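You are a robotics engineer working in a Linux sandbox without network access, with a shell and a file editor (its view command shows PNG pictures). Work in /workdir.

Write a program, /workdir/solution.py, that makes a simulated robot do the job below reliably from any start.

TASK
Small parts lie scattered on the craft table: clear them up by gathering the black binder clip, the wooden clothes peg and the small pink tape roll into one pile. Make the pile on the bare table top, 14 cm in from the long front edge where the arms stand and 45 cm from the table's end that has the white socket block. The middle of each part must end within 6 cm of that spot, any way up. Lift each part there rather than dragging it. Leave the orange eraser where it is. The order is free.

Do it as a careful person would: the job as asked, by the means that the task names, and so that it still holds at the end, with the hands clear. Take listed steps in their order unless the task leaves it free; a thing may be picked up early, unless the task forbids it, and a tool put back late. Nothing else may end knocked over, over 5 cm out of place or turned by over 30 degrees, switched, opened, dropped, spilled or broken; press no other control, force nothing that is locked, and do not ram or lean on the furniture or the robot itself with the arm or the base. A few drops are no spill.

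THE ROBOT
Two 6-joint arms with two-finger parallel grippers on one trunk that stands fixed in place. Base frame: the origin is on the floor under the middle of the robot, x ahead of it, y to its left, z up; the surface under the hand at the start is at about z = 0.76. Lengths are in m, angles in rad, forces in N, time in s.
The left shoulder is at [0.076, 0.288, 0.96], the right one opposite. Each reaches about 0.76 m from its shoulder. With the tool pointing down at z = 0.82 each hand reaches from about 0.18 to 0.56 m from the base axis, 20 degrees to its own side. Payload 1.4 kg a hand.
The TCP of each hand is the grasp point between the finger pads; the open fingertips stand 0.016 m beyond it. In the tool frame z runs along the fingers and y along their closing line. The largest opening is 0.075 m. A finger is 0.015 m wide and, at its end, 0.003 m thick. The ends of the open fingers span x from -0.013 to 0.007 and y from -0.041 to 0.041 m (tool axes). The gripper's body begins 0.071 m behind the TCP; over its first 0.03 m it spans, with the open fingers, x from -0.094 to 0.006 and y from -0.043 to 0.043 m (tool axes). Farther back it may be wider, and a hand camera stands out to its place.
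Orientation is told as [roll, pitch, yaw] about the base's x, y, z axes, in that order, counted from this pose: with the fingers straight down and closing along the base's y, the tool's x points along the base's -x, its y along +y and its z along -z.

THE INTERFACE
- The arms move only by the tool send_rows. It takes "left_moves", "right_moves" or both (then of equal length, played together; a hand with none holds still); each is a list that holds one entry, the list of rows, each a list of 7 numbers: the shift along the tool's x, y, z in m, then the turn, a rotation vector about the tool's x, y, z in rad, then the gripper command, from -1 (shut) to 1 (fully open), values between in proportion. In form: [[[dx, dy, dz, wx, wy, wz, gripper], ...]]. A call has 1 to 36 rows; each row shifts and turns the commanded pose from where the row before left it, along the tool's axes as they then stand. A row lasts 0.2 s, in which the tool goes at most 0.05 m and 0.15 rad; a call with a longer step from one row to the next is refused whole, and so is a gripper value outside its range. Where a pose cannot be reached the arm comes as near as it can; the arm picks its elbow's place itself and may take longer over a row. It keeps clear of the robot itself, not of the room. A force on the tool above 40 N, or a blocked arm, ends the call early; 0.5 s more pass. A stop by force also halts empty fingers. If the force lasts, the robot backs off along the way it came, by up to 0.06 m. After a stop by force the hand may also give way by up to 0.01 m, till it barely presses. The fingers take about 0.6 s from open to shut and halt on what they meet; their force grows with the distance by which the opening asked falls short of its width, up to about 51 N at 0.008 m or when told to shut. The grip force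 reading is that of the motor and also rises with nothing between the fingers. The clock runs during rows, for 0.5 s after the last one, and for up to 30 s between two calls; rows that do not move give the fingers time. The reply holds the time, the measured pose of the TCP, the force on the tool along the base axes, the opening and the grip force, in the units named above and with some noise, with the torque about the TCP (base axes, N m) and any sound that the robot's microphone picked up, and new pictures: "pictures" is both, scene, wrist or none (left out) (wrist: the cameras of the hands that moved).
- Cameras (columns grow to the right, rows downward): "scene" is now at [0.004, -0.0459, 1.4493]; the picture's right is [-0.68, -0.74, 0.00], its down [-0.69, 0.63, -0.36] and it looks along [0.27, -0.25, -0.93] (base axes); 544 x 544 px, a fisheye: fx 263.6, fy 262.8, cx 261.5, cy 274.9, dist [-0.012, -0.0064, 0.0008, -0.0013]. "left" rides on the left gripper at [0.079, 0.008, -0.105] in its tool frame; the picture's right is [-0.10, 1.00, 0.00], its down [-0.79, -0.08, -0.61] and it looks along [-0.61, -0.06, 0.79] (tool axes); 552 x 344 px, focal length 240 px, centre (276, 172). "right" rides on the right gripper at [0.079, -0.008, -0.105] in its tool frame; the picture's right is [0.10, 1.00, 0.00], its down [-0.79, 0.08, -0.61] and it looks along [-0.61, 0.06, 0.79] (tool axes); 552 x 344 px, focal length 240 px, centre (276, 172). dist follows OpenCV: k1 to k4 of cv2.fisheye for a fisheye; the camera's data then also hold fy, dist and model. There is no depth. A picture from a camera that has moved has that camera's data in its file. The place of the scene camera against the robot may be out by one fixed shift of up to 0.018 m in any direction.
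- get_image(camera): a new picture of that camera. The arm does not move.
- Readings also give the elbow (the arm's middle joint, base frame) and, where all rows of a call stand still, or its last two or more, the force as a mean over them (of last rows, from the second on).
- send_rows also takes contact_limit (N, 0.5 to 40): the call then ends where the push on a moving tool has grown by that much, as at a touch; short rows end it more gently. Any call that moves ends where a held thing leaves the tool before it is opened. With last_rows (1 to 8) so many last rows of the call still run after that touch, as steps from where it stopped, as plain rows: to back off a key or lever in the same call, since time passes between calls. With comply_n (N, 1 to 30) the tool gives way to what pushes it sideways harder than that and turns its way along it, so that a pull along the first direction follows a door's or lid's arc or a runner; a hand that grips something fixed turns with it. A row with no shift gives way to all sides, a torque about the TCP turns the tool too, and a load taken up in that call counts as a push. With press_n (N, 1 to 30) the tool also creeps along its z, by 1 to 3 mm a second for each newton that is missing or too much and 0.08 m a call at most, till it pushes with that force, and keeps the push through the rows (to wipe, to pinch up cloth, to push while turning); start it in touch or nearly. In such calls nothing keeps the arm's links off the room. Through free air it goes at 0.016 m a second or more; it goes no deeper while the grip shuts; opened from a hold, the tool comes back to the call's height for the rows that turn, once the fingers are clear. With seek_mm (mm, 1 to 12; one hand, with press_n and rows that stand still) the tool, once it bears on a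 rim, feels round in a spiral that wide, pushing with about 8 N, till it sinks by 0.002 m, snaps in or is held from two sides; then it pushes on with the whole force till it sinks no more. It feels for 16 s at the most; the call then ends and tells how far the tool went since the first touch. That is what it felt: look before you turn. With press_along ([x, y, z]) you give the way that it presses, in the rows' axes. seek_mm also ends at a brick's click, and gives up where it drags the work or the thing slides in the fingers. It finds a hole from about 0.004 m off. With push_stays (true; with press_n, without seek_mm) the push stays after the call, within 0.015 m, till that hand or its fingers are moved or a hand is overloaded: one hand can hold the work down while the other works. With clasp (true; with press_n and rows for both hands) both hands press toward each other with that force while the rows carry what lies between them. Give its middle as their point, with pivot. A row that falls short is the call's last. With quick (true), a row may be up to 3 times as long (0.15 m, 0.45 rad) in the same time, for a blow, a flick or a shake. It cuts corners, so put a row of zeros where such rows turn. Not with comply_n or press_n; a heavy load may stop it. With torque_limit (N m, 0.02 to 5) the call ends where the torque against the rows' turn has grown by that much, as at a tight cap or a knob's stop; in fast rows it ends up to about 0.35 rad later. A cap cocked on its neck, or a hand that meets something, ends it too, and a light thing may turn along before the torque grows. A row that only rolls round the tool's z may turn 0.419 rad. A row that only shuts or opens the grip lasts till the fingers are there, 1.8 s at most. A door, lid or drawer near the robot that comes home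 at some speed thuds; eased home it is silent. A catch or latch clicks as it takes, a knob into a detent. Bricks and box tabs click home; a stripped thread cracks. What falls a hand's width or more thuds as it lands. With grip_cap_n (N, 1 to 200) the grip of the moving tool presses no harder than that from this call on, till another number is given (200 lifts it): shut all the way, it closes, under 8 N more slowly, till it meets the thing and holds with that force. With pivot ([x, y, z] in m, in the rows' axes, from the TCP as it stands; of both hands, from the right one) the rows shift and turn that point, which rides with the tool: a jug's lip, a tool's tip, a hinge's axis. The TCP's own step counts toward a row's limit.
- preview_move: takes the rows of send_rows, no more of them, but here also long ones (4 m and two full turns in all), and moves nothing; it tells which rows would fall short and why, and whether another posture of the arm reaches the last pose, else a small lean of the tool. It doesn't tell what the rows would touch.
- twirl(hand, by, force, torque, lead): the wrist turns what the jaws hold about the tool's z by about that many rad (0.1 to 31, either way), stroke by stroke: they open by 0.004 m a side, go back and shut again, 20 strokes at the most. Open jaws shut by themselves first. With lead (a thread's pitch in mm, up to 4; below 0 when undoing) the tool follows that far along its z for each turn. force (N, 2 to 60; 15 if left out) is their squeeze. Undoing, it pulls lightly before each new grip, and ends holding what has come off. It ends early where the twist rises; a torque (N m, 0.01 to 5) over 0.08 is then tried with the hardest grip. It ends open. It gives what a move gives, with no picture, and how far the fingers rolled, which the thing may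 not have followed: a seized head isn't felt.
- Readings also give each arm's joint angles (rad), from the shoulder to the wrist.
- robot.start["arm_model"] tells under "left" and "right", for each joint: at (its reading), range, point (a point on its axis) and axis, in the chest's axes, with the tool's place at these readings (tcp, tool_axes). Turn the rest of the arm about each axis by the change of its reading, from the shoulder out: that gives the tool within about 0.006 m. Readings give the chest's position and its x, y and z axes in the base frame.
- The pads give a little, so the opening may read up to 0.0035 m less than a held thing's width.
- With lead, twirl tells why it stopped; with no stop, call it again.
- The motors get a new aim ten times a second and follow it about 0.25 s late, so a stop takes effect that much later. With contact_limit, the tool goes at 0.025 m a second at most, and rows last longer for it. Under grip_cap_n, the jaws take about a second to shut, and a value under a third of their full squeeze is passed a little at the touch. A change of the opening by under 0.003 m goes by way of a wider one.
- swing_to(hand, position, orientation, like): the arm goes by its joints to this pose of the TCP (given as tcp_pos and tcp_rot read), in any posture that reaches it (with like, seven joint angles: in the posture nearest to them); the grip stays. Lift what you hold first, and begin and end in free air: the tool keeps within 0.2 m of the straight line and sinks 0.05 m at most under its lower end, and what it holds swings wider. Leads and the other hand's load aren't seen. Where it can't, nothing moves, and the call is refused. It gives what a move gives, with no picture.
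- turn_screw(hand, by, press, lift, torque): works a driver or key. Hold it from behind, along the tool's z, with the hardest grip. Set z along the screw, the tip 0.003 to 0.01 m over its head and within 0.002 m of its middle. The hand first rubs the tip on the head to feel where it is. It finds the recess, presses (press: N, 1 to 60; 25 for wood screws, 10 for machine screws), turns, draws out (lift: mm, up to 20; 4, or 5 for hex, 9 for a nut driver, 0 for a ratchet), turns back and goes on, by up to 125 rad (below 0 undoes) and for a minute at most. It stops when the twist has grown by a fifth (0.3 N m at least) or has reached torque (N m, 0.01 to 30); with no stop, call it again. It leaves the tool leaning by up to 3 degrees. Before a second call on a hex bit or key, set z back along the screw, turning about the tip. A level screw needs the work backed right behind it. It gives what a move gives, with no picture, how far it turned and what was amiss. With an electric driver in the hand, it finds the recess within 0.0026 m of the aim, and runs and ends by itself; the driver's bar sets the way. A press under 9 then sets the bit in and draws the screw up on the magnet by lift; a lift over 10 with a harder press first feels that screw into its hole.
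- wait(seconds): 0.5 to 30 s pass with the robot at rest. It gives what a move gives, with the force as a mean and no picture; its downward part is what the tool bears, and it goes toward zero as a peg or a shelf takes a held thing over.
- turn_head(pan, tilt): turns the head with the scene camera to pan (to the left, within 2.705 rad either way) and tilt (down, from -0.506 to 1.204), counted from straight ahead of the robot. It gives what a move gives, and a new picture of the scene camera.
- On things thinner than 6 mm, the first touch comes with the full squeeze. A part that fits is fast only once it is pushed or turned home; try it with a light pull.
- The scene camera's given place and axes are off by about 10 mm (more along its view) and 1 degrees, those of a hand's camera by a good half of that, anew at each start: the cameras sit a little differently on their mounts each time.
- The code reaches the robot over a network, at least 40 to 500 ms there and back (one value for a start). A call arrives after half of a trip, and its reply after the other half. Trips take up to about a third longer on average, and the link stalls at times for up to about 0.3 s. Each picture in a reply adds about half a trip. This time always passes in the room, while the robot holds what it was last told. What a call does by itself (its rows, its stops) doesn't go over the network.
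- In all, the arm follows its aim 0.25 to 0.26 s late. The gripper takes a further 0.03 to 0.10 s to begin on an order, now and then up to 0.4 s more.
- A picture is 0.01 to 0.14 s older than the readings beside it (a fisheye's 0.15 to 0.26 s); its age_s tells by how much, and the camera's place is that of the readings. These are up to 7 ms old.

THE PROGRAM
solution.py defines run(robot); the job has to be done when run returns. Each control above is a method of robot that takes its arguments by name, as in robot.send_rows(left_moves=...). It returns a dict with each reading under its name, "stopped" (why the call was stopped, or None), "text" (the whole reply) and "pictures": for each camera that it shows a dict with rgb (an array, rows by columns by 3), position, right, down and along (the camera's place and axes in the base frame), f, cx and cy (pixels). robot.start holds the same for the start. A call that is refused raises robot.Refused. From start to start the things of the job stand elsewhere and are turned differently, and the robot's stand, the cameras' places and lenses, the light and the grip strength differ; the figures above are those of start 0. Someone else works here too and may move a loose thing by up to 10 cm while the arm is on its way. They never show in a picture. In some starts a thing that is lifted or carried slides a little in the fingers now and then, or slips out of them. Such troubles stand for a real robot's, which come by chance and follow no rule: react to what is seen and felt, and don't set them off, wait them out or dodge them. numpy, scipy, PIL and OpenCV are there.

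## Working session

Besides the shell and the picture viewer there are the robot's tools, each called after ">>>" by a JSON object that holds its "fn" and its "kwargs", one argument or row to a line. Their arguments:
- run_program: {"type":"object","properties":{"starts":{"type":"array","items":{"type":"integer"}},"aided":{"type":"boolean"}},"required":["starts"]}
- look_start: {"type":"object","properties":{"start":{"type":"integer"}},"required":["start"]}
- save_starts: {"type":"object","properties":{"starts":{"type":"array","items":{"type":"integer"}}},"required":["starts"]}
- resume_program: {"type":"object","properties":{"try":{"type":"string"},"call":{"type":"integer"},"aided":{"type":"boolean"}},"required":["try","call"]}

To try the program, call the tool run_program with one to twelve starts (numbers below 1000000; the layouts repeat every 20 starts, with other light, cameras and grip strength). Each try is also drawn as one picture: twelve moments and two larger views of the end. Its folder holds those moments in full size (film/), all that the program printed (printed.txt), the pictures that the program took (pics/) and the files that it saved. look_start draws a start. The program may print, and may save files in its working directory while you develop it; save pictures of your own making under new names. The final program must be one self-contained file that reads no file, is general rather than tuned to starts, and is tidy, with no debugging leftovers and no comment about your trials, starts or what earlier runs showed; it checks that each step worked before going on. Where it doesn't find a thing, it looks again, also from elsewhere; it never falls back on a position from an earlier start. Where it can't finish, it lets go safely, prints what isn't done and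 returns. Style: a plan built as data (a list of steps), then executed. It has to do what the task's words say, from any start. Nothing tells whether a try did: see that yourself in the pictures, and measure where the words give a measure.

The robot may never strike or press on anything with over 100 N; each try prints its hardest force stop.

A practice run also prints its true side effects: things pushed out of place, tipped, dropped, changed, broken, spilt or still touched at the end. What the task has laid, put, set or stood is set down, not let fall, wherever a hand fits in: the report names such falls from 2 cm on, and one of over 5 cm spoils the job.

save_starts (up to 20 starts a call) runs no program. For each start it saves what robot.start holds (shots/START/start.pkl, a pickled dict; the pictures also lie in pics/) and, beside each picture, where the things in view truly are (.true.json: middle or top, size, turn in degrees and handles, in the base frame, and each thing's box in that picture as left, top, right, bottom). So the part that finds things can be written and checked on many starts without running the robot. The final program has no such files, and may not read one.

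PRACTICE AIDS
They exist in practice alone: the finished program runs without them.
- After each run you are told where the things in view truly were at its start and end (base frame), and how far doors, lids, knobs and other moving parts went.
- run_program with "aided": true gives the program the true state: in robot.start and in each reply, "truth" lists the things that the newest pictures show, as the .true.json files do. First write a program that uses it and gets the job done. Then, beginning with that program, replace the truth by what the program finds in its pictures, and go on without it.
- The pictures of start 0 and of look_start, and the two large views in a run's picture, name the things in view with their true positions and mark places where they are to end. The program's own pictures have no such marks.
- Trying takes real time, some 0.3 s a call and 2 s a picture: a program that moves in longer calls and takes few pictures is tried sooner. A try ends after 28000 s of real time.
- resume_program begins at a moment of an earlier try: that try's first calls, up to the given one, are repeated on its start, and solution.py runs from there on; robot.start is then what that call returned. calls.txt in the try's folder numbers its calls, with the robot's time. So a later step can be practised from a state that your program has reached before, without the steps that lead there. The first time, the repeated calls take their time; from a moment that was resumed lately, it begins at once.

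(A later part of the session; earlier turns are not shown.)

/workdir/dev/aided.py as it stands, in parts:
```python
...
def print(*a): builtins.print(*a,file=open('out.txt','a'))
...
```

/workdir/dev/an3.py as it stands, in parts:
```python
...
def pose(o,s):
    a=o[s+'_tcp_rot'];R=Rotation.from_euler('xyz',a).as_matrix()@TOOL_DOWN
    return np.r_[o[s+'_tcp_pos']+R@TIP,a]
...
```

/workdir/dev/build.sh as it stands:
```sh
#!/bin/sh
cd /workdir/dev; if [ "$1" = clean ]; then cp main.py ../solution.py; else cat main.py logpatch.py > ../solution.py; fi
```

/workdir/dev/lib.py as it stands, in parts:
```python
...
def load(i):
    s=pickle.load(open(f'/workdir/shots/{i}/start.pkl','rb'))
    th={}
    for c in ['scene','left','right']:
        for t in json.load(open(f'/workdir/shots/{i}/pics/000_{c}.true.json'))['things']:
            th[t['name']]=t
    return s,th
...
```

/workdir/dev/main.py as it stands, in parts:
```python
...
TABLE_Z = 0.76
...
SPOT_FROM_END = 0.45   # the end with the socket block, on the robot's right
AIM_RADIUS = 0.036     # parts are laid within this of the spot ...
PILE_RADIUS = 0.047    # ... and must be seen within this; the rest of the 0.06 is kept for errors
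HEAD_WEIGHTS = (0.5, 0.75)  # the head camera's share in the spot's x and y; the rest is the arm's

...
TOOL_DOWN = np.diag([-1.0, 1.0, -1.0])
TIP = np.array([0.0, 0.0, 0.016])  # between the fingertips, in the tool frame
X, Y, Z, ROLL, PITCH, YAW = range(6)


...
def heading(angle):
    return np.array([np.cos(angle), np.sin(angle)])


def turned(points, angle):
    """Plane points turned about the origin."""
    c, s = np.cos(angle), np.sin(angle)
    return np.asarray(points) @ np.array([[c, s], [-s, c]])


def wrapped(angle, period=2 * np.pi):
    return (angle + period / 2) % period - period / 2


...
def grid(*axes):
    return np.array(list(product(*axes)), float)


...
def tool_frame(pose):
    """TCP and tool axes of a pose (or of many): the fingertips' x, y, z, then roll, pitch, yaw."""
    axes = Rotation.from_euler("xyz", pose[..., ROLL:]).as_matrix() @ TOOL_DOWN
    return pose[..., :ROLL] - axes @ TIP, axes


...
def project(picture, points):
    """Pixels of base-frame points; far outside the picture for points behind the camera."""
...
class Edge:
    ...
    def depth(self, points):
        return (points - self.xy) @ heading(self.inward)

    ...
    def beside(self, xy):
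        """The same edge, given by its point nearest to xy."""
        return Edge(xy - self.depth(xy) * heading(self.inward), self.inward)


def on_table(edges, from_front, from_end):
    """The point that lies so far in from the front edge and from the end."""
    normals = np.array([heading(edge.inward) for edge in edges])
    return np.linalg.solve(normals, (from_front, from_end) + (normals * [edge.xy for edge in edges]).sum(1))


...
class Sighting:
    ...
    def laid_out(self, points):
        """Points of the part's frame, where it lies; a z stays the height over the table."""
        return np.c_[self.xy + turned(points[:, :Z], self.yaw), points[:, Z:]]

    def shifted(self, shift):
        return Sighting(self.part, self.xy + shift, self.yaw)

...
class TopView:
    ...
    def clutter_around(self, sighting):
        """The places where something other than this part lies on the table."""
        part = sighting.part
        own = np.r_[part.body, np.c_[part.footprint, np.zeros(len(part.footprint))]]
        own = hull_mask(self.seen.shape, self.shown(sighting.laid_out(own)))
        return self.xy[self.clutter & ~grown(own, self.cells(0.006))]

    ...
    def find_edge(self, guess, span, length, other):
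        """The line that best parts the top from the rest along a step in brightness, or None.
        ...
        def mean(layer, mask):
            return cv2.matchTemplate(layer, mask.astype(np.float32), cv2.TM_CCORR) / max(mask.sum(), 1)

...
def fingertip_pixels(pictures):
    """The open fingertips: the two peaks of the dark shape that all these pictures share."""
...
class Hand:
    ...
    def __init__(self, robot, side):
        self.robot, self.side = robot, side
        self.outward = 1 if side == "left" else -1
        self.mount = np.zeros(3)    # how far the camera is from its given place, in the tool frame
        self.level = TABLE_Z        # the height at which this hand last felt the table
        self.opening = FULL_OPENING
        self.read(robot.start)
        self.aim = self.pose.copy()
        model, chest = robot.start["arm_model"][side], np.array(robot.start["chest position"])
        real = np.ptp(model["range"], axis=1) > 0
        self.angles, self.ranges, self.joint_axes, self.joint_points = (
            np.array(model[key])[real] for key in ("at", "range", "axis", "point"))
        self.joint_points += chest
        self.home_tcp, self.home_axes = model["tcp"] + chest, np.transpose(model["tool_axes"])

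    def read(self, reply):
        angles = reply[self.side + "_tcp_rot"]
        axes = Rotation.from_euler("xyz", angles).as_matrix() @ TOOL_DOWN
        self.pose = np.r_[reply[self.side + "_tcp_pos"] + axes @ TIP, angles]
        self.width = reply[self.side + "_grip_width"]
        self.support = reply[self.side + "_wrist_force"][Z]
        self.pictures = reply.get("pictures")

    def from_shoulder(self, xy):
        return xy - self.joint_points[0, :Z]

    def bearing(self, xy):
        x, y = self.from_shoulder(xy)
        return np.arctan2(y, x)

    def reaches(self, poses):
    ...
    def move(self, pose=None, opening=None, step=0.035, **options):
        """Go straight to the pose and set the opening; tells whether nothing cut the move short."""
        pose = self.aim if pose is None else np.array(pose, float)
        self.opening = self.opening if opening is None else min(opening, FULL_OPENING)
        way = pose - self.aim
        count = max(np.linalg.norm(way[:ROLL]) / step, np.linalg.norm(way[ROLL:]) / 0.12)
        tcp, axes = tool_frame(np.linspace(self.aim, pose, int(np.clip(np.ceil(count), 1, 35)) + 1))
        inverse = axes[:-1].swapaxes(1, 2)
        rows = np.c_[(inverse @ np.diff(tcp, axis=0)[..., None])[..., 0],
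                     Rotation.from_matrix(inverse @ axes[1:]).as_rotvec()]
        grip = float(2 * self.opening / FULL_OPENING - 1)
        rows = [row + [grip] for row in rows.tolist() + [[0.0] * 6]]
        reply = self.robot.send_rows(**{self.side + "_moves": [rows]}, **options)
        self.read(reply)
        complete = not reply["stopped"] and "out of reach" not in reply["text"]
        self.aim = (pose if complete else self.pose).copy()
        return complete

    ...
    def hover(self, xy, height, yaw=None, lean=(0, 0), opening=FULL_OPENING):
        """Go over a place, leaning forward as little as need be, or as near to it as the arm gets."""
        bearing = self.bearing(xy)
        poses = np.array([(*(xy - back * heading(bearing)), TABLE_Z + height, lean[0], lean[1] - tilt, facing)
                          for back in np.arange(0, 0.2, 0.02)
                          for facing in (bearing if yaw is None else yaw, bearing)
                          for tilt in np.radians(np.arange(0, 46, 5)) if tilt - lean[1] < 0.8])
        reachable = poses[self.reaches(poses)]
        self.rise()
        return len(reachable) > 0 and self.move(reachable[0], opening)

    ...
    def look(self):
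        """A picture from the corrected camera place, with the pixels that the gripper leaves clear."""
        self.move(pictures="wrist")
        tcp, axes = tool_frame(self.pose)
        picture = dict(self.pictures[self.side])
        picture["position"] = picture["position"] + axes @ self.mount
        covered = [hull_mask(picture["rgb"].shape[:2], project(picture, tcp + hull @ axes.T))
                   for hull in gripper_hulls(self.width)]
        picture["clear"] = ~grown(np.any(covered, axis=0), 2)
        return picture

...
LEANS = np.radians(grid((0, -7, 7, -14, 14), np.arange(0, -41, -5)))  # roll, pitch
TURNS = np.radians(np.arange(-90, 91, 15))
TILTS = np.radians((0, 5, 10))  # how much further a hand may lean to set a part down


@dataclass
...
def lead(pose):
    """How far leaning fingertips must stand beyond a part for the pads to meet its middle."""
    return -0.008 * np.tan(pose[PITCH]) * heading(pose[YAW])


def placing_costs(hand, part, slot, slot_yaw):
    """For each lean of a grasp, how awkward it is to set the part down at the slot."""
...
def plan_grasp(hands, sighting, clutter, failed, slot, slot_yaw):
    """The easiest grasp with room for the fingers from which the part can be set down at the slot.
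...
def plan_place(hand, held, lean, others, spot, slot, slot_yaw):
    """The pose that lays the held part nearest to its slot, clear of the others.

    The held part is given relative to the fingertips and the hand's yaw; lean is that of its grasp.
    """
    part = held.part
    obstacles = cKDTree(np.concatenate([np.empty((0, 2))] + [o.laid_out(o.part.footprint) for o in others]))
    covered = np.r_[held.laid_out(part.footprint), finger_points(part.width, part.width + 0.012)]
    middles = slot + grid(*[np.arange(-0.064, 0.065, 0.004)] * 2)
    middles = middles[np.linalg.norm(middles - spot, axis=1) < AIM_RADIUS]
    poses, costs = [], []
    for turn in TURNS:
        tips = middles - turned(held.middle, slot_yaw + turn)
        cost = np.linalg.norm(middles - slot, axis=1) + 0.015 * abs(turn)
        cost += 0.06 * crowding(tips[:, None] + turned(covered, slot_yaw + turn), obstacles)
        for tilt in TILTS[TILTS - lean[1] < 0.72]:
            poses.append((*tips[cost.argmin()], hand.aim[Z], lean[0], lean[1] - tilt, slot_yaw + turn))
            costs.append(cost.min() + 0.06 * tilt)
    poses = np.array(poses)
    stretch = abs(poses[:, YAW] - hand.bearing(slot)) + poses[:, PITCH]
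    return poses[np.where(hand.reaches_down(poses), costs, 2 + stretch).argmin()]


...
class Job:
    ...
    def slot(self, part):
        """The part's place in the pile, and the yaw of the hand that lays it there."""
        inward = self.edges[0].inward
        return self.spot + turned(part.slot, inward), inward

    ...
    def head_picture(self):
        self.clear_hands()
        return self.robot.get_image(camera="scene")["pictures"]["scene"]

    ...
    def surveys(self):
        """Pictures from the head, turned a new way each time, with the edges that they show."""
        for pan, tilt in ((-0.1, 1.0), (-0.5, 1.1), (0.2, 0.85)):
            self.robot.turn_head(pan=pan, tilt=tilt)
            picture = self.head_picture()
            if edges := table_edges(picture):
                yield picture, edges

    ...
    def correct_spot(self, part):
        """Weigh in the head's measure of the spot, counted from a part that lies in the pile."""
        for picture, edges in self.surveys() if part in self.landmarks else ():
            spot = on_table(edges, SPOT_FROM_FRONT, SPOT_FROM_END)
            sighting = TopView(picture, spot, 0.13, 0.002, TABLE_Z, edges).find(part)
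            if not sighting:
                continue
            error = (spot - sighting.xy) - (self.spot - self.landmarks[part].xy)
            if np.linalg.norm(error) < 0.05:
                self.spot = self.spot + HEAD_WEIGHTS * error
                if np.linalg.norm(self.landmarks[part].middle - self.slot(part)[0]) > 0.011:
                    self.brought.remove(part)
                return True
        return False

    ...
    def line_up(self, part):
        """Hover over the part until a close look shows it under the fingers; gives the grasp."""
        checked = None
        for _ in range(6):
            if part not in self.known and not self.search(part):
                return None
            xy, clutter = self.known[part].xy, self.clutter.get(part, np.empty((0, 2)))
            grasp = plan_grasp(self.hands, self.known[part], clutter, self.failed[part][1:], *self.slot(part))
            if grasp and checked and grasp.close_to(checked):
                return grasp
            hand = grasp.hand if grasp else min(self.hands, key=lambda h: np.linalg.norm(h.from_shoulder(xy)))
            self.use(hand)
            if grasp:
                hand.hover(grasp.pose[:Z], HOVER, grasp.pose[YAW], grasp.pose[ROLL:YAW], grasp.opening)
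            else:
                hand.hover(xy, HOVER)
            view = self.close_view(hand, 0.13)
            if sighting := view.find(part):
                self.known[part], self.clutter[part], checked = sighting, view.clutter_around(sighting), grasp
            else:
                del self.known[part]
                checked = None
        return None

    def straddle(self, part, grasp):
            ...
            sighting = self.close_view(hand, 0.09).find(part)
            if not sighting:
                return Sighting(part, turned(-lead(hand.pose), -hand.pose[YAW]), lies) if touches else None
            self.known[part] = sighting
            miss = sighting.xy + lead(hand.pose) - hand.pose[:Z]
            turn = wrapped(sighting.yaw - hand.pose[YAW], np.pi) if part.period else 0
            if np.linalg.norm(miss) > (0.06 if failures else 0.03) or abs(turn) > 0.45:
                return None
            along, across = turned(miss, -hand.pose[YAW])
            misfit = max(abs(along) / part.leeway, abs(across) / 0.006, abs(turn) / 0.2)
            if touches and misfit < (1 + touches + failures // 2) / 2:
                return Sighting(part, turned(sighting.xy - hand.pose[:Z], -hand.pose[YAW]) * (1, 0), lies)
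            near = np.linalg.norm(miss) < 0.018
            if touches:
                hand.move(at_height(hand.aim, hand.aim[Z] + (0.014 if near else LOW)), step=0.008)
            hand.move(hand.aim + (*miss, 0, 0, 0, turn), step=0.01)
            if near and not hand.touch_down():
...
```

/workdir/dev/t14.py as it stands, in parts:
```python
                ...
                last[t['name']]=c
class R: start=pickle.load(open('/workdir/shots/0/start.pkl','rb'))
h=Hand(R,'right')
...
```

```bash
cd /workdir/dev && python - <<'E'
import pickle,numpy as np
print(np.round(pickle.load(open('/workdir/shots/0/start.pkl','rb'))['arm_model']['right']['range'],2).tolist())
s=open('main.py').read()
def rep(a,b):
    global s
    assert s.count(a)==1,(a,s.count(a)); s=s.replace(a,b)
rep("np.linalg.norm(way[ROLL:]) / 0.12)","np.linalg.norm(way[ROLL:]) / 0.11)")
rep("for tilt in TILTS[TILTS - lean[1] < 0.72]:","for tilt in TILTS[(TILTS == 0) | (TILTS - lean[1] < 0.72)]:")
rep('''        for picture, edges in self.surveys() if part in self.landmarks else ():
''','''        if part not in self.landmarks:
            return False
        for picture, edges in self.surveys():
''')
open('main.py','w').write(s)
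E
awk 'length>105 {print FILENAME": "FNR": "length": "$0}' main.py; python - <<'E'
import ast,re
src=open('/workdir/dev/main.py').read();t=ast.parse(src)
names=set()
for n in ast.walk(t):
    if isinstance(n,(ast.FunctionDef,ast.ClassDef)): names.add(n.name)
    elif isinstance(n,ast.Name) and isinstance(n.ctx,ast.Store): names.add(n.id)
    elif isinstance(n,ast.Attribute) and isinstance(n.ctx,ast.Store): names.add(n.attr)
    elif isinstance(n,ast.alias): names.add(n.asname or n.name)
    elif isinstance(n,ast.arg): names.add(n.arg)
print([n for n in names if len(re.findall(r'\b'+re.escape(n)+r'\b',src))<2])
E
```

```text
[[-2.58, 3.02], [-1.54, 2.06], [0.0, 0.0], [0.03, 3.05], [-1.54, 1.54], [0.03, 3.11], [-2.06, 2.06]]
main.py: 118: 108:     return np.linalg.solve(normals, (from_front, from_end) + (normals * [edge.xy for edge in edges]).sum(1))
main.py: 286: 110:         near = self.seen & (abs(across) < span + 0.02) & (abs(along) < length) & (other.depth(self.xy) > 0.02)
main.py: 298: 122:         sides = [np.round(along[side & (abs(depth) < 0.008)] / 0.005) for side in (top & (depth > 0), ~top & (depth < 0))]
main.py: 300: 111:         if len(shows) < 6 or (~top & (depth < 0)).sum() * self.cell ** 2 < 2e-4 or top[depth < 0].mean() > 0.3:
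main.py: 326: 109:         crop = cv2.warpAffine(layers, np.c_[np.eye(2), size + slide - centre], (2 * (size + slide) + 1,) * 2)
main.py: 445: 108:             slopes = np.stack([np.c_[np.cross(axis, tcp - point), 0.2 * axis] for axis, point in joints], 1)
main.py: 479: 110:         poses = np.array([(*(xy - back * heading(bearing)), TABLE_Z + height, lean[0], lean[1] - tilt, facing)
main.py: 529: 116:             fit = least_squares(lambda mount: (project(pictures[-1], tcp + (tips - mount) @ axes.T) - seen).ravel(),
main.py: 583: 111:     return np.where((rolls == 0) & (tilts >= 0) & (tilts < TILTS[-1] + 0.01), costs + 3 * tilts, np.inf).min(1)
main.py: 593: 113:     lean_costs = {hand: placing_costs(hand, part, slot, slot_yaw) + 8 * abs(LEANS[:, 0]) + 2.5 * LEANS[:, 1] ** 2
main.py: 608: 110:             effort = costs.min() + 0.2 * abs(turn) + 4 * np.linalg.norm(hand.from_shoulder(xy)) + 200 * nearer
main.py: 625: 108:     obstacles = cKDTree(np.concatenate([np.empty((0, 2))] + [o.laid_out(o.part.footprint) for o in others]))
main.py: 671: 112:         found = [edge.depth(centre) < extent + 0.04 and view.find_edge(edge.beside(centre), 0.06, extent, other)
main.py: 778: 108:                 view = self.view(self.head_picture(), on_table(self.edges, 0.15, 0.41), (0.23, 0.45), 0.002)
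main.py: 798: 110:             grasp = plan_grasp(self.hands, self.known[part], clutter, self.failed[part][1:], *self.slot(part))
main.py: 801: 110:             hand = grasp.hand if grasp else min(self.hands, key=lambda h: np.linalg.norm(h.from_shoulder(xy)))
main.py: 809: 110:                 self.known[part], self.clutter[part], checked = sighting, view.clutter_around(sighting), grasp
main.py: 827: 107:                 return Sighting(part, turned(-lead(hand.pose), -hand.pose[YAW]), lies) if touches else None
main.py: 836: 106:                 return Sighting(part, turned(sighting.xy - hand.pose[:Z], -hand.pose[YAW]) * (1, 0), lies)
main.py: 863: 106:             others = {other: landmark.shifted(shift) for other, landmark in self.landmarks.items()} | seen
main.py: 865: 109:             hand.move(plan_place(hand, held, lean, others.values(), self.spot + shift, slot + shift, inward),
main.py: 902: 106:         """See from the head that the pile lies as the hands left it; in doubt, check it closely again."""
['X', 'run']
```

```bash
cd /workdir/dev && cp main.py main_v3c.py && python - <<'E'
s=open('main.py').read()
def rep(a,b):
    global s
    assert s.count(a)==1,(a,s.count(a)); s=s.replace(a,b)
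rep("""    return np.linalg.solve(normals, (from_front, from_end) + (normals * [edge.xy for edge in edges]).sum(1))
""","""    offsets = (normals * [edge.xy for edge in edges]).sum(1)
    return np.linalg.solve(normals, offsets + (from_front, from_end))
""")
rep("""        near = self.seen & (abs(across) < span + 0.02) & (abs(along) < length) & (other.depth(self.xy) > 0.02)
""","""        near = self.seen & (abs(across) < span + 0.02) & (abs(along) < length)
        near &= other.depth(self.xy) > 0.02
""")
rep("""        sides = [np.round(along[side & (abs(depth) < 0.008)] / 0.005) for side in (top & (depth > 0), ~top & (depth < 0))]
        shows = np.intersect1d(*sides) * 0.005
        if len(shows) < 6 or (~top & (depth < 0)).sum() * self.cell ** 2 < 2e-4 or top[depth < 0].mean() > 0.3:
            return None
        return edge.beside(guess.xy + turned((0, shows.mean()), guess.inward))
""","""        inside, outside = top & (depth > 0), ~top & (depth < 0)
        sides = [np.round(along[side & (abs(depth) < 0.008)] / 0.005) for side in (inside, outside)]
        visible = np.intersect1d(*sides) * 0.005
        if len(visible) < 6 or outside.sum() * self.cell ** 2 < 2e-4 or top[depth < 0].mean() > 0.3:
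            return None
        return edge.beside(guess.xy + turned((0, visible.mean()), guess.inward))
""")
rep("""        crop = cv2.warpAffine(layers, np.c_[np.eye(2), size + slide - centre], (2 * (size + slide) + 1,) * 2)
""","""        half = size + slide
        crop = cv2.warpAffine(layers, np.c_[np.eye(2), half - centre], (2 * half + 1,) * 2)
""")
rep("""            slopes = np.stack([np.c_[np.cross(axis, tcp - point), 0.2 * axis] for axis, point in joints], 1)
""","""            slopes = np.stack([np.c_[np.cross(axis, tcp - point), 0.2 * axis]
                               for axis, point in joints], 1)
""")
rep("""        bearing = self.bearing(xy)
        poses = np.array([(*(xy - back * heading(bearing)), TABLE_Z + height, lean[0], lean[1] - tilt, facing)
""","""        bearing, z = self.bearing(xy), TABLE_Z + height
        poses = np.array([(*(xy - back * heading(bearing)), z, lean[0], lean[1] - tilt, facing)
""")
rep("""            tcp, axes = tool_frame(self.pose)
            tips, seen = grid((0.002,), (-0.039, 0.039), (0.016,)), fingertip_pixels(pictures)
            fit = least_squares(lambda mount: (project(pictures[-1], tcp + (tips - mount) @ axes.T) - seen).ravel(),
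                                np.zeros(3), x_scale=0.01)
""","""            tcp, axes = tool_frame(self.pose)
            tips, seen = tcp + OPEN_TIPS @ axes.T, fingertip_pixels(pictures)
            fit = least_squares(lambda mount: (project(pictures[-1], tips - axes @ mount) - seen).ravel(),
                                np.zeros(3), x_scale=0.01)
""")
rep("""TIP = np.array([0.0, 0.0, 0.016])  # between the fingertips, in the tool frame
""","""TIP = np.array([0.0, 0.0, 0.016])  # between the fingertips, in the tool frame
OPEN_TIPS = TIP + [(0.002, -0.039, 0), (0.002, 0.039, 0)]
""")
rep("""    return np.where((rolls == 0) & (tilts >= 0) & (tilts < TILTS[-1] + 0.01), costs + 3 * tilts, np.inf).min(1)
""","""    allowed = (rolls == 0) & (tilts >= 0) & (tilts < TILTS[-1] + 0.01)
    return np.where(allowed, costs + 3 * tilts, np.inf).min(1)
""")
rep("""    lean_costs = {hand: placing_costs(hand, part, slot, slot_yaw) + 8 * abs(LEANS[:, 0]) + 2.5 * LEANS[:, 1] ** 2
                  for hand in hands}
""","""    leaning = 8 * abs(LEANS[:, 0]) + 2.5 * LEANS[:, 1] ** 2
    lean_costs = {hand: leaning + placing_costs(hand, part, slot, slot_yaw) for hand in hands}
""")
rep("""            effort = costs.min() + 0.2 * abs(turn) + 4 * np.linalg.norm(hand.from_shoulder(xy)) + 200 * nearer
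""","""            effort = costs.min() + 0.2 * abs(turn) + 4 * hand.distance(xy) + 200 * nearer
""")
rep("""    def from_shoulder(self, xy):
        return xy - self.joint_points[0, :Z]

    def bearing(self, xy):
        x, y = self.from_shoulder(xy)
        return np.arctan2(y, x)
""","""    def distance(self, xy):
        \"\"\"How far a place is from the shoulder, seen from above.\"\"\"
        return np.linalg.norm(xy - self.joint_points[0, :Z])

    def bearing(self, xy):
        \"\"\"The heading from the shoulder to a place.\"\"\"
        x, y = xy - self.joint_points[0, :Z]
        return np.arctan2(y, x)
""")
rep("""    obstacles = cKDTree(np.concatenate([np.empty((0, 2))] + [o.laid_out(o.part.footprint) for o in others]))
""","""    taken = [other.laid_out(other.part.footprint) for other in others]
    obstacles = cKDTree(np.concatenate([NOTHING, *taken]))
""")
rep("""TILTS = np.radians((0, 5, 10))  # how much further a hand may lean to set a part down
""","""TILTS = np.radians((0, 5, 10))  # how much further a hand may lean to set a part down
NOTHING = np.empty((0, 2))      # no obstacles
""")
rep("self.clutter.get(part, np.empty((0, 2)))","self.clutter.get(part, NOTHING)")
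rep("""        found = [edge.depth(centre) < extent + 0.04 and view.find_edge(edge.beside(centre), 0.06, extent, other)
""","""        found = [edge.depth(centre) < extent + 0.04
                 and view.find_edge(edge.beside(centre), 0.06, extent, other)
""")
rep("""                view = self.view(self.head_picture(), on_table(self.edges, 0.15, 0.41), (0.23, 0.45), 0.002)
""","""                centre = on_table(self.edges, 0.15, 0.41)
                view = self.view(self.head_picture(), centre, (0.23, 0.45), 0.002)
""")
rep("""            xy, clutter = self.known[part].xy, self.clutter.get(part, NOTHING)
            grasp = plan_grasp(self.hands, self.known[part], clutter, self.failed[part][1:], *self.slot(part))
""","""            xy, clutter = self.known[part].xy, self.clutter.get(part, NOTHING)
            failed = self.failed[part][1:]  # a single failure may be chance
            grasp = plan_grasp(self.hands, self.known[part], clutter, failed, *self.slot(part))
""")
rep("min(self.hands, key=lambda h: np.linalg.norm(h.from_shoulder(xy)))","min(self.hands, key=lambda hand: hand.distance(xy))")
rep("""                self.known[part], self.clutter[part], checked = sighting, view.clutter_around(sighting), grasp
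""","""                self.known[part], self.clutter[part] = sighting, view.clutter_around(sighting)
                checked = grasp
""")
rep("""            if not sighting:
                return Sighting(part, turned(-lead(hand.pose), -hand.pose[YAW]), lies) if touches else None
            self.known[part] = sighting
            miss = sighting.xy + lead(hand.pose) - hand.pose[:Z]
            turn = wrapped(sighting.yaw - hand.pose[YAW], np.pi) if part.period else 0
""","""            tips, yaw = hand.pose[:Z], hand.pose[YAW]
            if not sighting:
                return Sighting(part, turned(-lead(hand.pose), -yaw), lies) if touches else None
            self.known[part] = sighting
            miss = sighting.xy + lead(hand.pose) - tips
            turn = wrapped(sighting.yaw - yaw, np.pi) if part.period else 0
""")
rep("along, across = turned(miss, -hand.pose[YAW])","along, across = turned(miss, -yaw)")
rep("return Sighting(part, turned(sighting.xy - hand.pose[:Z], -hand.pose[YAW]) * (1, 0), lies)","return Sighting(part, turned(sighting.xy - tips, -yaw) * (1, 0), lies)")
rep("""            others = {other: landmark.shifted(shift) for other, landmark in self.landmarks.items()} | seen
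            others.pop(part, None)
            hand.move(plan_place(hand, held, lean, others.values(), self.spot + shift, slot + shift, inward),
                      step=0.02)
""","""            pile = {other: mark.shifted(shift) for other, mark in self.landmarks.items()} | seen
            others = [pile[other] for other in pile if other is not part]
            place = plan_place(hand, held, lean, others, self.spot + shift, slot + shift, inward)
            hand.move(place, step=0.02)
""")
rep('"""See from the head that the pile lies as the hands left it; in doubt, check it closely again."""','"""See from the head that the pile lies as it was left; in doubt, check it closely again."""')
rep("""AIM_RADIUS = 0.036     # parts are laid within this of the spot ...
PILE_RADIUS = 0.047    # ... and must be seen within this; the rest of the 0.06 is kept for errors
""","""AIM_RADIUS = 0.036     # parts are laid within this of the spot ...
PILE_RADIUS = 0.047    # ... and must be seen within this; the rest of the 0.06 is kept for errors
""")
open('main.py','w').write(s)
E
grep -n "from_shoulder" main.py; awk 'length>105 {print FILENAME": "FNR": "length": "$0}' main.py; grep -n "#" main.py | grep -v "^.*# ---" ; sh build.sh clean; python -c "
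import sys; sys.path.insert(0,'/workdir'); import solution; print(solution.OPEN_TIPS)"; wc -l ../solution.py; grep -n -i -E "open\(|pickle|truth|import" ../solution.py
cat > fin.py <<'E'
# distances from the "truly, at the end" lines, given on stdin or found in the run folders
import glob,os,sys
for d in sorted(glob.glob('/workdir/runs/011_start48')): print(os.listdir(d))
E
python fin.py
```

```text
main.py: 537: 106:             fit = least_squares(lambda mount: (project(pictures[-1], tips - axes @ mount) - seen).ravel(),
18:SPOT_FROM_END = 0.45   # the end with the socket block, on the robot's right
19:AIM_RADIUS = 0.036     # parts are laid within this of the spot ...
20:PILE_RADIUS = 0.047    # ... and must be seen within this; the rest of the 0.06 is kept for errors
21:HEAD_WEIGHTS = (0.5, 0.75)  # the head camera's share in the spot's x and y; the rest is the arm's
23:HOVER, LOW, CARRY, HIGH = 0.07, 0.03, 0.038, 0.20  # heights of the fingertips over the table
24:SAG = 0.004            # how much lower a hand hangs than it stands, at the same readings
27:TRIES = 15             # for each part, over the whole job
30:TIP = np.array([0.0, 0.0, 0.016])  # between the fingertips, in the tool frame
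148:    colour: object          # top view -> how much each of its cells looks like the body
149:    body: np.ndarray        # corners of the solid that has this colour
150:    period: float           # the turn after which it looks the same; 0 if it is round
151:    least_score: float      # what a fit needs to count as a sighting
152:    leeway: float           # how far along x from the origin it may be gripped
153:    slot: tuple             # its place in the pile: from the spot inward, and away from the end
154:    middle: float = 0.0     # x of the middle of the whole part
408:        self.mount = np.zeros(3)    # how far the camera is from its given place, in the tool frame
409:        self.level = TABLE_Z        # the height at which this hand last felt the table
441:        low[2] = 0.6  # a nearly straight elbow is soft
547:LEANS = np.radians(grid((0, -7, 7, -14, 14), np.arange(0, -41, -5)))  # roll, pitch
549:TILTS = np.radians((0, 5, 10))  # how much further a hand may lean to set a part down
550:NOTHING = np.empty((0, 2))      # no obstacles
661:        self.hand = self.right  # the hand at work; the other one is parked
662:        self.edges = []         # the table's front edge and its end
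664:        self.known = {}         # part -> where it was last seen
665:        self.clutter = {}       # part -> what was last seen lying round it
666:        self.failed = {part: [] for part in PARTS}  # the grasps that did not bring it to the pile
668:        self.brought = set()    # the parts that have been lifted to the pile and set down
669:        self.landmarks = {}     # part -> where it was then seen in the pile
811:            failed = self.failed[part][1:]  # a single failure may be chance
943:    needed: bool = False  # the later steps make no sense without it
[[ 0.002 -0.039  0.016]
 [ 0.002  0.039  0.016]]
970 ../solution.py
7:from dataclasses import dataclass
8:from itertools import cycle, islice, product
10:import cv2
11:import numpy as np
12:from scipy.optimize import least_squares
13:from scipy.spatial import cKDTree
14:from scipy.spatial.transform import Rotation
['film', 'calls.txt', 'solution.py', 'log2.pkl', 'printed.txt', 'out.txt', 'pics', 'film.png']
```

```bash
cd /workdir/dev && python - <<'E'
s=open('main.py').read()
a="""            tips, seen = tcp + OPEN_TIPS @ axes.T, fingertip_pixels(pictures)
            fit = least_squares(lambda mount: (project(pictures[-1], tips - axes @ mount) - seen).ravel(),
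"""
b="""            tips, seen, last = tcp + OPEN_TIPS @ axes.T, fingertip_pixels(pictures), pictures[-1]
            fit = least_squares(lambda mount: (project(last, tips - axes @ mount) - seen).ravel(),
"""
assert a in s; open('main.py','w').write(s.replace(a,b))
E
cp main.py main_v4.py; sh build.sh clean; cmp main.py ../solution.py && python -m py_compile ../solution.py && echo clean; rm -rf ../__pycache__
```

```text
clean
```

>>> {"fn": "run_program", "kwargs": {
  "starts": [100,101,102,103,104,105,106,107,108,109,110,111]
}}

```text
start 100: the program ran to its end; ended at 232 s after 128 calls; force stops 0; side effects: none; picture: runs/012_start100/film.png
truly, at the start (base frame, m): paper tape roll middle [0.439, -0.155, 0.767], turned -101.0 degrees; front table edge top [0.415, 0.35, 0.76], turned -90.0 degrees; binder clip middle [0.333, -0.282, 0.768], turned -146.0 degrees; clothes peg middle [0.304, 0.168, 0.764], turned 46.0 degrees; eraser middle [0.495, 0.09, 0.765], turned -90.0 degrees; brush cap middle [0.6, 0.043, 0.768], turned 10.0 degrees; sponge middle [0.61, -0.22, 0.776]; paint rag middle [0.615, -0.385, 0.762], its own corners [[0.545, -0.323, 0.76], [0.544, -0.33, 0.762], [0.548, -0.329, 0.764], [0.552, -0.325, 0.765]], 27% lying open; mixing saucer middle [0.625, -0.09, 0.768], turned -90.0 degrees; water brush middle [0.662, 0.272, 0.769], turned -89.0 degrees
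truly, at the end (base frame, m): paper tape roll middle [0.449, -0.059, 0.767], turned -152.0 degrees; front table edge top [0.415, 0.35, 0.76], turned -90.0 degrees; binder clip middle [0.391, -0.058, 0.768], turned -88.0 degrees; clothes peg middle [0.424, -0.017, 0.764], turned -2.0 degrees; paint rag middle [0.615, -0.385, 0.762], its own corners [[0.545, -0.323, 0.76], [0.544, -0.33, 0.762], [0.548, -0.329, 0.764], [0.552, -0.325, 0.765]], 27% lying open; sponge middle [0.61, -0.22, 0.776]; eraser middle [0.495, 0.09, 0.765], turned -90.0 degrees
truly, parts that move: small spray bottle trigger turns from 0 (shut) to 20 (open) degrees: -0 at the start, -0 to -0 on the way, -0 at the end; heat tool switch slides from 0 (shut) to 12 (open) mm: 0 at the start, 0 to 0 on the way, 0 at the end
done: calibrate the hand cameras
done: find the table
done: measure the spot for the pile
done: begin the pile with the tape roll
done: check the spot from the head
done: have the tape roll in the pile
done: have the binder clip in the pile
done: have the clothes peg in the pile
done: check the pile from close by
done: confirm the pile from the head
done: take the hands clear

start 101: the program ran to its end; ended at 246 s after 138 calls; force stops 0; side effects: none; picture: runs/012_start101/film.png
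truly, at the start (base frame, m): paper tape roll middle [0.621, -0.031, 0.767], turned -108.0 degrees; front table edge top [0.515, 0.4, 0.76], turned -90.0 degrees; binder clip middle [0.536, -0.27, 0.768], turned -137.0 degrees; clothes peg middle [0.455, 0.105, 0.764], turned 54.0 degrees; eraser middle [0.595, 0.14, 0.765], turned -90.0 degrees; brush cap middle [0.7, 0.093, 0.768], turned 10.0 degrees; sponge middle [0.71, -0.17, 0.776]; mixing saucer middle [0.725, -0.04, 0.768], turned -90.0 degrees; paint rag middle [0.715, -0.335, 0.762], its own corners [[0.645, -0.273, 0.76], [0.644, -0.28, 0.762], [0.648, -0.279, 0.764], [0.652, -0.275, 0.765]], 27% lying open
truly, at the end (base frame, m): paper tape roll middle [0.551, -0.017, 0.767], turned -179.0 degrees; front table edge top [0.515, 0.4, 0.76], turned -90.0 degrees; binder clip middle [0.495, -0.018, 0.768], turned -90.0 degrees; clothes peg middle [0.526, 0.028, 0.764], turned -3.0 degrees
truly, parts that move: small spray bottle trigger turns from 0 (shut) to 20 (open) degrees: -0 at the start, -0 to -0 on the way, -0 at the end; heat tool switch slides from 0 (shut) to 12 (open) mm: 0 at the start, 0 to 0 on the way, 0 at the end
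done: calibrate the hand cameras
done: find the table
done: measure the spot for the pile
done: begin the pile with the tape roll
done: check the spot from the head
done: have the tape roll in the pile
done: have the binder clip in the pile
done: have the clothes peg in the pile
done: check the pile from close by
done: confirm the pile from the head
done: take the hands clear

start 102: the program ran to its end; ended at 284 s after 139 calls; force stops 0; side effects: none; picture: runs/012_start102/film.png
truly, at the start (base frame, m): paper tape roll middle [0.514, -0.042, 0.767], turned -4.0 degrees; front table edge top [0.465, 0.45, 0.76], turned -90.0 degrees; binder clip middle [0.466, -0.133, 0.768], turned -74.0 degrees; clothes peg middle [0.341, 0.256, 0.764], turned -102.0 degrees; eraser middle [0.545, 0.19, 0.765], turned -90.0 degrees; sponge middle [0.66, -0.12, 0.776]; brush cap middle [0.65, 0.143, 0.768], turned 10.0 degrees; mixing saucer middle [0.675, 0.01, 0.768], turned -90.0 degrees; paint rag middle [0.665, -0.285, 0.762], its own corners [[0.595, -0.223, 0.76], [0.594, -0.23, 0.762], [0.598, -0.229, 0.764], [0.602, -0.225, 0.765]], 27% lying open
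truly, at the end (base frame, m): paper tape roll middle [0.504, 0.052, 0.767], turned -3.0 degrees; front table edge top [0.465, 0.45, 0.76], turned -90.0 degrees; binder clip middle [0.442, 0.053, 0.768], turned -95.0 degrees; clothes peg middle [0.473, 0.098, 0.764], turned -1.0 degrees; eraser middle [0.545, 0.19, 0.765], turned -90.0 degrees
truly, parts that move: small spray bottle trigger turns from 0 (shut) to 20 (open) degrees: -0 at the start, -0 to -0 on the way, -0 at the end
done: calibrate the hand cameras
done: find the table
done: measure the spot for the pile
done: begin the pile with the tape roll
done: check the spot from the head
done: have the tape roll in the pile
done: have the binder clip in the pile
done: have the clothes peg in the pile
done: check the pile from close by
done: confirm the pile from the head
done: take the hands clear

start 103: the program ran to its end; ended at 224 s after 118 calls; force stops 0; side effects: none; picture: runs/012_start103/film.png
truly, at the start (base frame, m): paper tape roll middle [0.487, -0.117, 0.767], turned 10.0 degrees; front table edge top [0.465, 0.4, 0.76], turned -90.0 degrees; binder clip middle [0.392, -0.18, 0.768], turned 54.0 degrees; clothes peg middle [0.35, 0.063, 0.764], turned -117.0 degrees; eraser middle [0.545, 0.14, 0.765], turned -90.0 degrees; sponge middle [0.66, -0.17, 0.776]; paint rag middle [0.665, -0.335, 0.762], its own corners [[0.595, -0.273, 0.76], [0.594, -0.28, 0.762], [0.598, -0.279, 0.764], [0.602, -0.275, 0.765]], 27% lying open; brush cap middle [0.65, 0.093, 0.768], turned 10.0 degrees
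truly, at the end (base frame, m): paper tape roll middle [0.495, -0.028, 0.767], turned -44.0 degrees; front table edge top [0.465, 0.4, 0.76], turned -90.0 degrees; binder clip middle [0.434, -0.033, 0.768], turned 94.0 degrees; clothes peg middle [0.469, 0.014, 0.764], turned 2.0 degrees; eraser middle [0.545, 0.14, 0.765], turned -90.0 degrees
truly, parts that move: small spray bottle trigger turns from 0 (shut) to 20 (open) degrees: -0 at the start, -0 to -0 on the way, -0 at the end; heat tool switch slides from 0 (shut) to 12 (open) mm: 0 at the start, 0 to 0 on the way, 0 at the end
done: calibrate the hand cameras
done: find the table
done: measure the spot for the pile
done: begin the pile with the tape roll
done: check the spot from the head
done: have the tape roll in the pile
done: have the binder clip in the pile
done: have the clothes peg in the pile
done: check the pile from close by
done: confirm the pile from the head
done: take the hands clear

start 104: the program ran to its end; ended at 212 s after 126 calls; force stops 0; side effects: none; picture: runs/012_start104/film.png
truly, at the start (base frame, m): paper tape roll middle [0.553, -0.205, 0.767], turned 164.0 degrees; front table edge top [0.465, 0.35, 0.76], turned -90.0 degrees; binder clip middle [0.46, -0.28, 0.768], turned 23.0 degrees; clothes peg middle [0.456, 0.149, 0.764], turned -137.0 degrees; sponge middle [0.66, -0.22, 0.776]; eraser middle [0.545, 0.09, 0.765], turned -90.0 degrees; mixing saucer middle [0.675, -0.09, 0.768], turned -90.0 degrees; paint rag middle [0.665, -0.385, 0.762], its own corners [[0.595, -0.323, 0.76], [0.594, -0.33, 0.762], [0.598, -0.329, 0.764], [0.602, -0.325, 0.765]], 27% lying open; brush cap middle [0.65, 0.043, 0.768], turned 10.0 degrees
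truly, at the end (base frame, m): paper tape roll middle [0.501, -0.058, 0.767], turned 171.0 degrees; front table edge top [0.465, 0.35, 0.76], turned -90.0 degrees; binder clip middle [0.44, -0.062, 0.768], turned 89.0 degrees; clothes peg middle [0.475, -0.015, 0.764], turned 180.0 degrees; paint rag middle [0.665, -0.385, 0.762], its own corners [[0.595, -0.323, 0.76], [0.594, -0.33, 0.762], [0.598, -0.329, 0.764], [0.602, -0.325, 0.765]], 27% lying open
truly, parts that move: small spray bottle trigger turns from 0 (shut) to 20 (open) degrees: -0 at the start, -0 to -0 on the way, -0 at the end
done: calibrate the hand cameras
done: find the table
done: measure the spot for the pile
done: begin the pile with the tape roll
done: check the spot from the head
done: have the tape roll in the pile
done: have the binder clip in the pile
done: have the clothes peg in the pile
done: check the pile from close by
done: confirm the pile from the head
done: take the hands clear

start 105: the program ran to its end; ended at 222 s after 104 calls; force stops 0; side effects: none; picture: runs/012_start105/film.png
truly, at the start (base frame, m): paper tape roll middle [0.545, -0.154, 0.767], turned -41.0 degrees; front table edge top [0.465, 0.4, 0.76], turned -90.0 degrees; binder clip middle [0.441, -0.251, 0.768], turned -86.0 degrees; clothes peg middle [0.4, 0.197, 0.764], turned -14.0 degrees; eraser middle [0.545, 0.14, 0.765], turned -90.0 degrees; sponge middle [0.66, -0.17, 0.776]; paint rag middle [0.665, -0.335, 0.762], its own corners [[0.595, -0.273, 0.76], [0.594, -0.28, 0.762], [0.598, -0.279, 0.764], [0.602, -0.275, 0.765]], 27% lying open
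truly, at the end (base frame, m): paper tape roll middle [0.501, -0.018, 0.767], turned -59.0 degrees; front table edge top [0.465, 0.4, 0.76], turned -90.0 degrees; binder clip middle [0.44, -0.024, 0.768], turned -88.0 degrees; clothes peg middle [0.462, 0.025, 0.764], turned 0.0 degrees; eraser middle [0.545, 0.14, 0.765], turned -90.0 degrees
truly, parts that move: small spray bottle trigger turns from 0 (shut) to 20 (open) degrees: -0 at the start, -0 to -0 on the way, -0 at the end; heat tool switch slides from 0 (shut) to 12 (open) mm: 0 at the start, 0 to 0 on the way, 0 at the end
done: calibrate the hand cameras
done: find the table
done: measure the spot for the pile
done: begin the pile with the tape roll
done: check the spot from the head
done: have the tape roll in the pile
done: have the binder clip in the pile
done: have the clothes peg in the pile
done: check the pile from close by
done: confirm the pile from the head
done: take the hands clear

start 106: the program ran to its end; ended at 226 s after 130 calls; force stops 0; side effects: none; picture: runs/012_start106/film.png
truly, at the start (base frame, m): paper tape roll middle [0.435, -0.119, 0.767], turned -19.0 degrees; front table edge top [0.465, 0.45, 0.76], turned -90.0 degrees; binder clip middle [0.383, -0.238, 0.768], turned -122.0 degrees; clothes peg middle [0.356, 0.128, 0.764], turned 37.0 degrees; eraser middle [0.545, 0.19, 0.765], turned -90.0 degrees; brush cap middle [0.65, 0.143, 0.768], turned 10.0 degrees; sponge middle [0.66, -0.12, 0.776]; mixing saucer middle [0.675, 0.01, 0.768], turned -90.0 degrees; paint rag middle [0.665, -0.285, 0.762], its own corners [[0.595, -0.223, 0.76], [0.594, -0.23, 0.762], [0.598, -0.229, 0.764], [0.602, -0.225, 0.765]], 27% lying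 open; water brush middle [0.712, 0.372, 0.769], turned -89.0 degrees
truly, at the end (base frame, m): paper tape roll middle [0.495, 0.028, 0.767], turned -8.0 degrees; front table edge top [0.465, 0.45, 0.76], turned -90.0 degrees; binder clip middle [0.431, 0.029, 0.768], turned -92.0 degrees; clothes peg middle [0.462, 0.08, 0.764], turned 3.0 degrees; eraser middle [0.545, 0.19, 0.765], turned -90.0 degrees
truly, parts that move: small spray bottle trigger turns from 0 (shut) to 20 (open) degrees: -0 at the start, -0 to -0 on the way, -0 at the end
done: calibrate the hand cameras
done: find the table
done: measure the spot for the pile
done: begin the pile with the tape roll
done: check the spot from the head
done: have the tape roll in the pile
done: have the binder clip in the pile
done: have the clothes peg in the pile
done: check the pile from close by
done: confirm the pile from the head
done: take the hands clear

start 107: the program ran to its end; ended at 236 s after 145 calls; force stops 0; side effects: none; picture: runs/012_start107/film.png
truly, at the start (base frame, m): paper tape roll middle [0.563, -0.111, 0.767], turned -8.0 degrees; front table edge top [0.515, 0.45, 0.76], turned -90.0 degrees; binder clip middle [0.472, -0.181, 0.768], turned -122.0 degrees; clothes peg middle [0.499, 0.211, 0.764], turned -17.0 degrees; eraser middle [0.595, 0.19, 0.765], turned -90.0 degrees; brush cap middle [0.7, 0.143, 0.768], turned 10.0 degrees; mixing saucer middle [0.725, 0.01, 0.768], turned -90.0 degrees
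truly, at the end (base frame, m): paper tape roll middle [0.548, 0.018, 0.767], turned -2.0 degrees; front table edge top [0.515, 0.45, 0.76], turned -90.0 degrees; binder clip middle [0.485, 0.017, 0.768], turned -90.0 degrees; clothes peg middle [0.514, 0.06, 0.764], turned 1.0 degrees
truly, parts that move: small spray bottle trigger turns from 0 (shut) to 20 (open) degrees: -0 at the start, -0 to -0 on the way, -0 at the end
done: calibrate the hand cameras
done: find the table
done: measure the spot for the pile
done: begin the pile with the tape roll
done: check the spot from the head
done: have the tape roll in the pile
done: have the binder clip in the pile
done: have the clothes peg in the pile
done: check the pile from close by
done: confirm the pile from the head
done: take the hands clear

start 108: the program ran to its end; ended at 241 s after 142 calls; force stops 0; side effects: none; picture: runs/012_start108/film.png
truly, at the start (base frame, m): paper tape roll middle [0.465, -0.1, 0.767], turned -102.0 degrees; front table edge top [0.465, 0.4, 0.76], turned -90.0 degrees; binder clip middle [0.393, -0.287, 0.768], turned 97.0 degrees; clothes peg middle [0.374, 0.144, 0.764], turned 167.0 degrees; eraser middle [0.545, 0.14, 0.765], turned -90.0 degrees; sponge middle [0.66, -0.17, 0.776]; brush cap middle [0.65, 0.093, 0.768], turned 10.0 degrees; paint rag middle [0.665, -0.335, 0.762], its own corners [[0.595, -0.273, 0.76], [0.594, -0.28, 0.762], [0.598, -0.279, 0.764], [0.602, -0.275, 0.765]], 27% lying open; mixing saucer middle [0.675, -0.04, 0.768], turned -90.0 degrees
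truly, at the end (base frame, m): paper tape roll middle [0.499, -0.022, 0.767], turned -160.0 degrees; front table edge top [0.465, 0.4, 0.76], turned -90.0 degrees; binder clip middle [0.437, -0.024, 0.768], turned 91.0 degrees; clothes peg middle [0.469, 0.019, 0.764], turned -179.0 degrees; eraser middle [0.545, 0.14, 0.765], turned -90.0 degrees
truly, parts that move: small spray bottle trigger turns from 0 (shut) to 20 (open) degrees: -0 at the start, -0 to -0 on the way, -0 at the end; heat tool switch slides from 0 (shut) to 12 (open) mm: 0 at the start, 0 to 0 on the way, 0 at the end
done: calibrate the hand cameras
done: find the table
done: measure the spot for the pile
done: begin the pile with the tape roll
done: check the spot from the head
done: have the tape roll in the pile
done: have the binder clip in the pile
done: have the clothes peg in the pile
done: check the pile from close by
done: confirm the pile from the head
done: take the hands clear

start 109: the program ran to its end; ended at 211 s after 112 calls; force stops 0; side effects: none; picture: runs/012_start109/film.png
truly, at the start (base frame, m): paper tape roll middle [0.509, -0.157, 0.767], turned 29.0 degrees; front table edge top [0.465, 0.35, 0.76], turned -90.0 degrees; binder clip middle [0.467, -0.32, 0.768], turned -110.0 degrees; clothes peg middle [0.434, 0.052, 0.764], turned -87.0 degrees; eraser middle [0.545, 0.09, 0.765], turned -90.0 degrees; brush cap middle [0.65, 0.043, 0.768], turned 10.0 degrees; mixing saucer middle [0.675, -0.09, 0.768], turned -90.0 degrees; sponge middle [0.66, -0.22, 0.776]
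truly, at the end (base frame, m): paper tape roll middle [0.496, -0.059, 0.767], turned 11.0 degrees; front table edge top [0.465, 0.35, 0.76], turned -90.0 degrees; binder clip middle [0.436, -0.055, 0.768], turned -91.0 degrees; clothes peg middle [0.467, -0.009, 0.764], turned 2.0 degrees; paint rag middle [0.665, -0.385, 0.762], its own corners [[0.595, -0.323, 0.76], [0.594, -0.33, 0.762], [0.598, -0.329, 0.764], [0.602, -0.325, 0.765]], 27% lying open
truly, parts that move: small spray bottle trigger turns from 0 (shut) to 20 (open) degrees: -0 at the start, -0 to -0 on the way, -0 at the end
done: calibrate the hand cameras
done: find the table
done: measure the spot for the pile
done: begin the pile with the tape roll
done: check the spot from the head
done: have the tape roll in the pile
done: have the binder clip in the pile
done: have the clothes peg in the pile
done: check the pile from close by
done: confirm the pile from the head
done: take the hands clear

start 110: the program ran to its end; ended at 232 s after 104 calls; force stops 0; side effects: none; picture: runs/012_start110/film.png
truly, at the start (base frame, m): paper tape roll middle [0.517, -0.164, 0.767], turned 104.0 degrees; front table edge top [0.465, 0.4, 0.76], turned -90.0 degrees; binder clip middle [0.387, -0.241, 0.768], turned -15.0 degrees; clothes peg middle [0.493, 0.165, 0.764], turned -90.0 degrees; eraser middle [0.545, 0.14, 0.765], turned -90.0 degrees
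truly, at the end (base frame, m): paper tape roll middle [0.505, -0.024, 0.767], turned 82.0 degrees; front table edge top [0.465, 0.4, 0.76], turned -90.0 degrees; binder clip middle [0.446, -0.014, 0.768], turned -90.0 degrees; clothes peg middle [0.473, 0.03, 0.764], turned 2.0 degrees; eraser middle [0.545, 0.14, 0.765], turned -90.0 degrees; paint rag middle [0.665, -0.335, 0.762], its own corners [[0.595, -0.273, 0.76], [0.594, -0.28, 0.762], [0.598, -0.279, 0.764], [0.602, -0.275, 0.765]], 27% lying open
truly, parts that move: small spray bottle trigger turns from 0 (shut) to 20 (open) degrees: -0 at the start, -0 to -0 on the way, -0 at the end
done: calibrate the hand cameras
done: find the table
done: measure the spot for the pile
done: begin the pile with the tape roll
done: check the spot from the head
done: have the tape roll in the pile
done: have the binder clip in the pile
done: have the clothes peg in the pile
done: check the pile from close by
done: confirm the pile from the head
done: take the hands clear

start 111: the program ran to its end; ended at 249 s after 127 calls; force stops 0; side effects: none; picture: runs/012_start111/film.png
truly, at the start (base frame, m): paper tape roll middle [0.523, -0.055, 0.767], turned 36.0 degrees; front table edge top [0.415, 0.4, 0.76], turned -90.0 degrees; binder clip middle [0.426, -0.19, 0.768], turned 30.0 degrees; clothes peg middle [0.408, 0.271, 0.764], turned -109.0 degrees; sponge middle [0.61, -0.17, 0.776]; eraser middle [0.495, 0.14, 0.765], turned -90.0 degrees; mixing saucer middle [0.625, -0.04, 0.768], turned -90.0 degrees; paint rag middle [0.615, -0.335, 0.762], its own corners [[0.545, -0.273, 0.76], [0.544, -0.28, 0.762], [0.548, -0.279, 0.764], [0.552, -0.275, 0.765]], 27% lying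 open; brush cap middle [0.6, 0.093, 0.768], turned 10.0 degrees; small spray bottle trigger middle [0.741, -0.38, 0.94], turned to -0.0 degrees (shut 0.0, open 20.0)
truly, at the end (base frame, m): paper tape roll middle [0.45, -0.022, 0.767], turned -31.0 degrees; front table edge top [0.415, 0.4, 0.76], turned -90.0 degrees; binder clip middle [0.392, -0.023, 0.768], turned 89.0 degrees; clothes peg middle [0.415, 0.025, 0.764], turned -179.0 degrees; paint rag middle [0.615, -0.335, 0.762], its own corners [[0.545, -0.273, 0.76], [0.544, -0.28, 0.762], [0.548, -0.279, 0.764], [0.552, -0.275, 0.765]], 27% lying open; eraser middle [0.495, 0.14, 0.765], turned -90.0 degrees
truly, parts that move: small spray bottle trigger turns from 0 (shut) to 20 (open) degrees: -0 at the start, -0 to -0 on the way, -0 at the end; heat tool switch slides from 0 (shut) to 12 (open) mm: 0 at the start, 0 to 0 on the way, 0 at the end
done: calibrate the hand cameras
done: find the table
done: measure the spot for the pile
done: begin the pile with the tape roll
done: check the spot from the head
done: have the tape roll in the pile
done: have the binder clip in the pile
done: have the clothes peg in the pile
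done: check the pile from close by
done: confirm the pile from the head
done: take the hands clear
```

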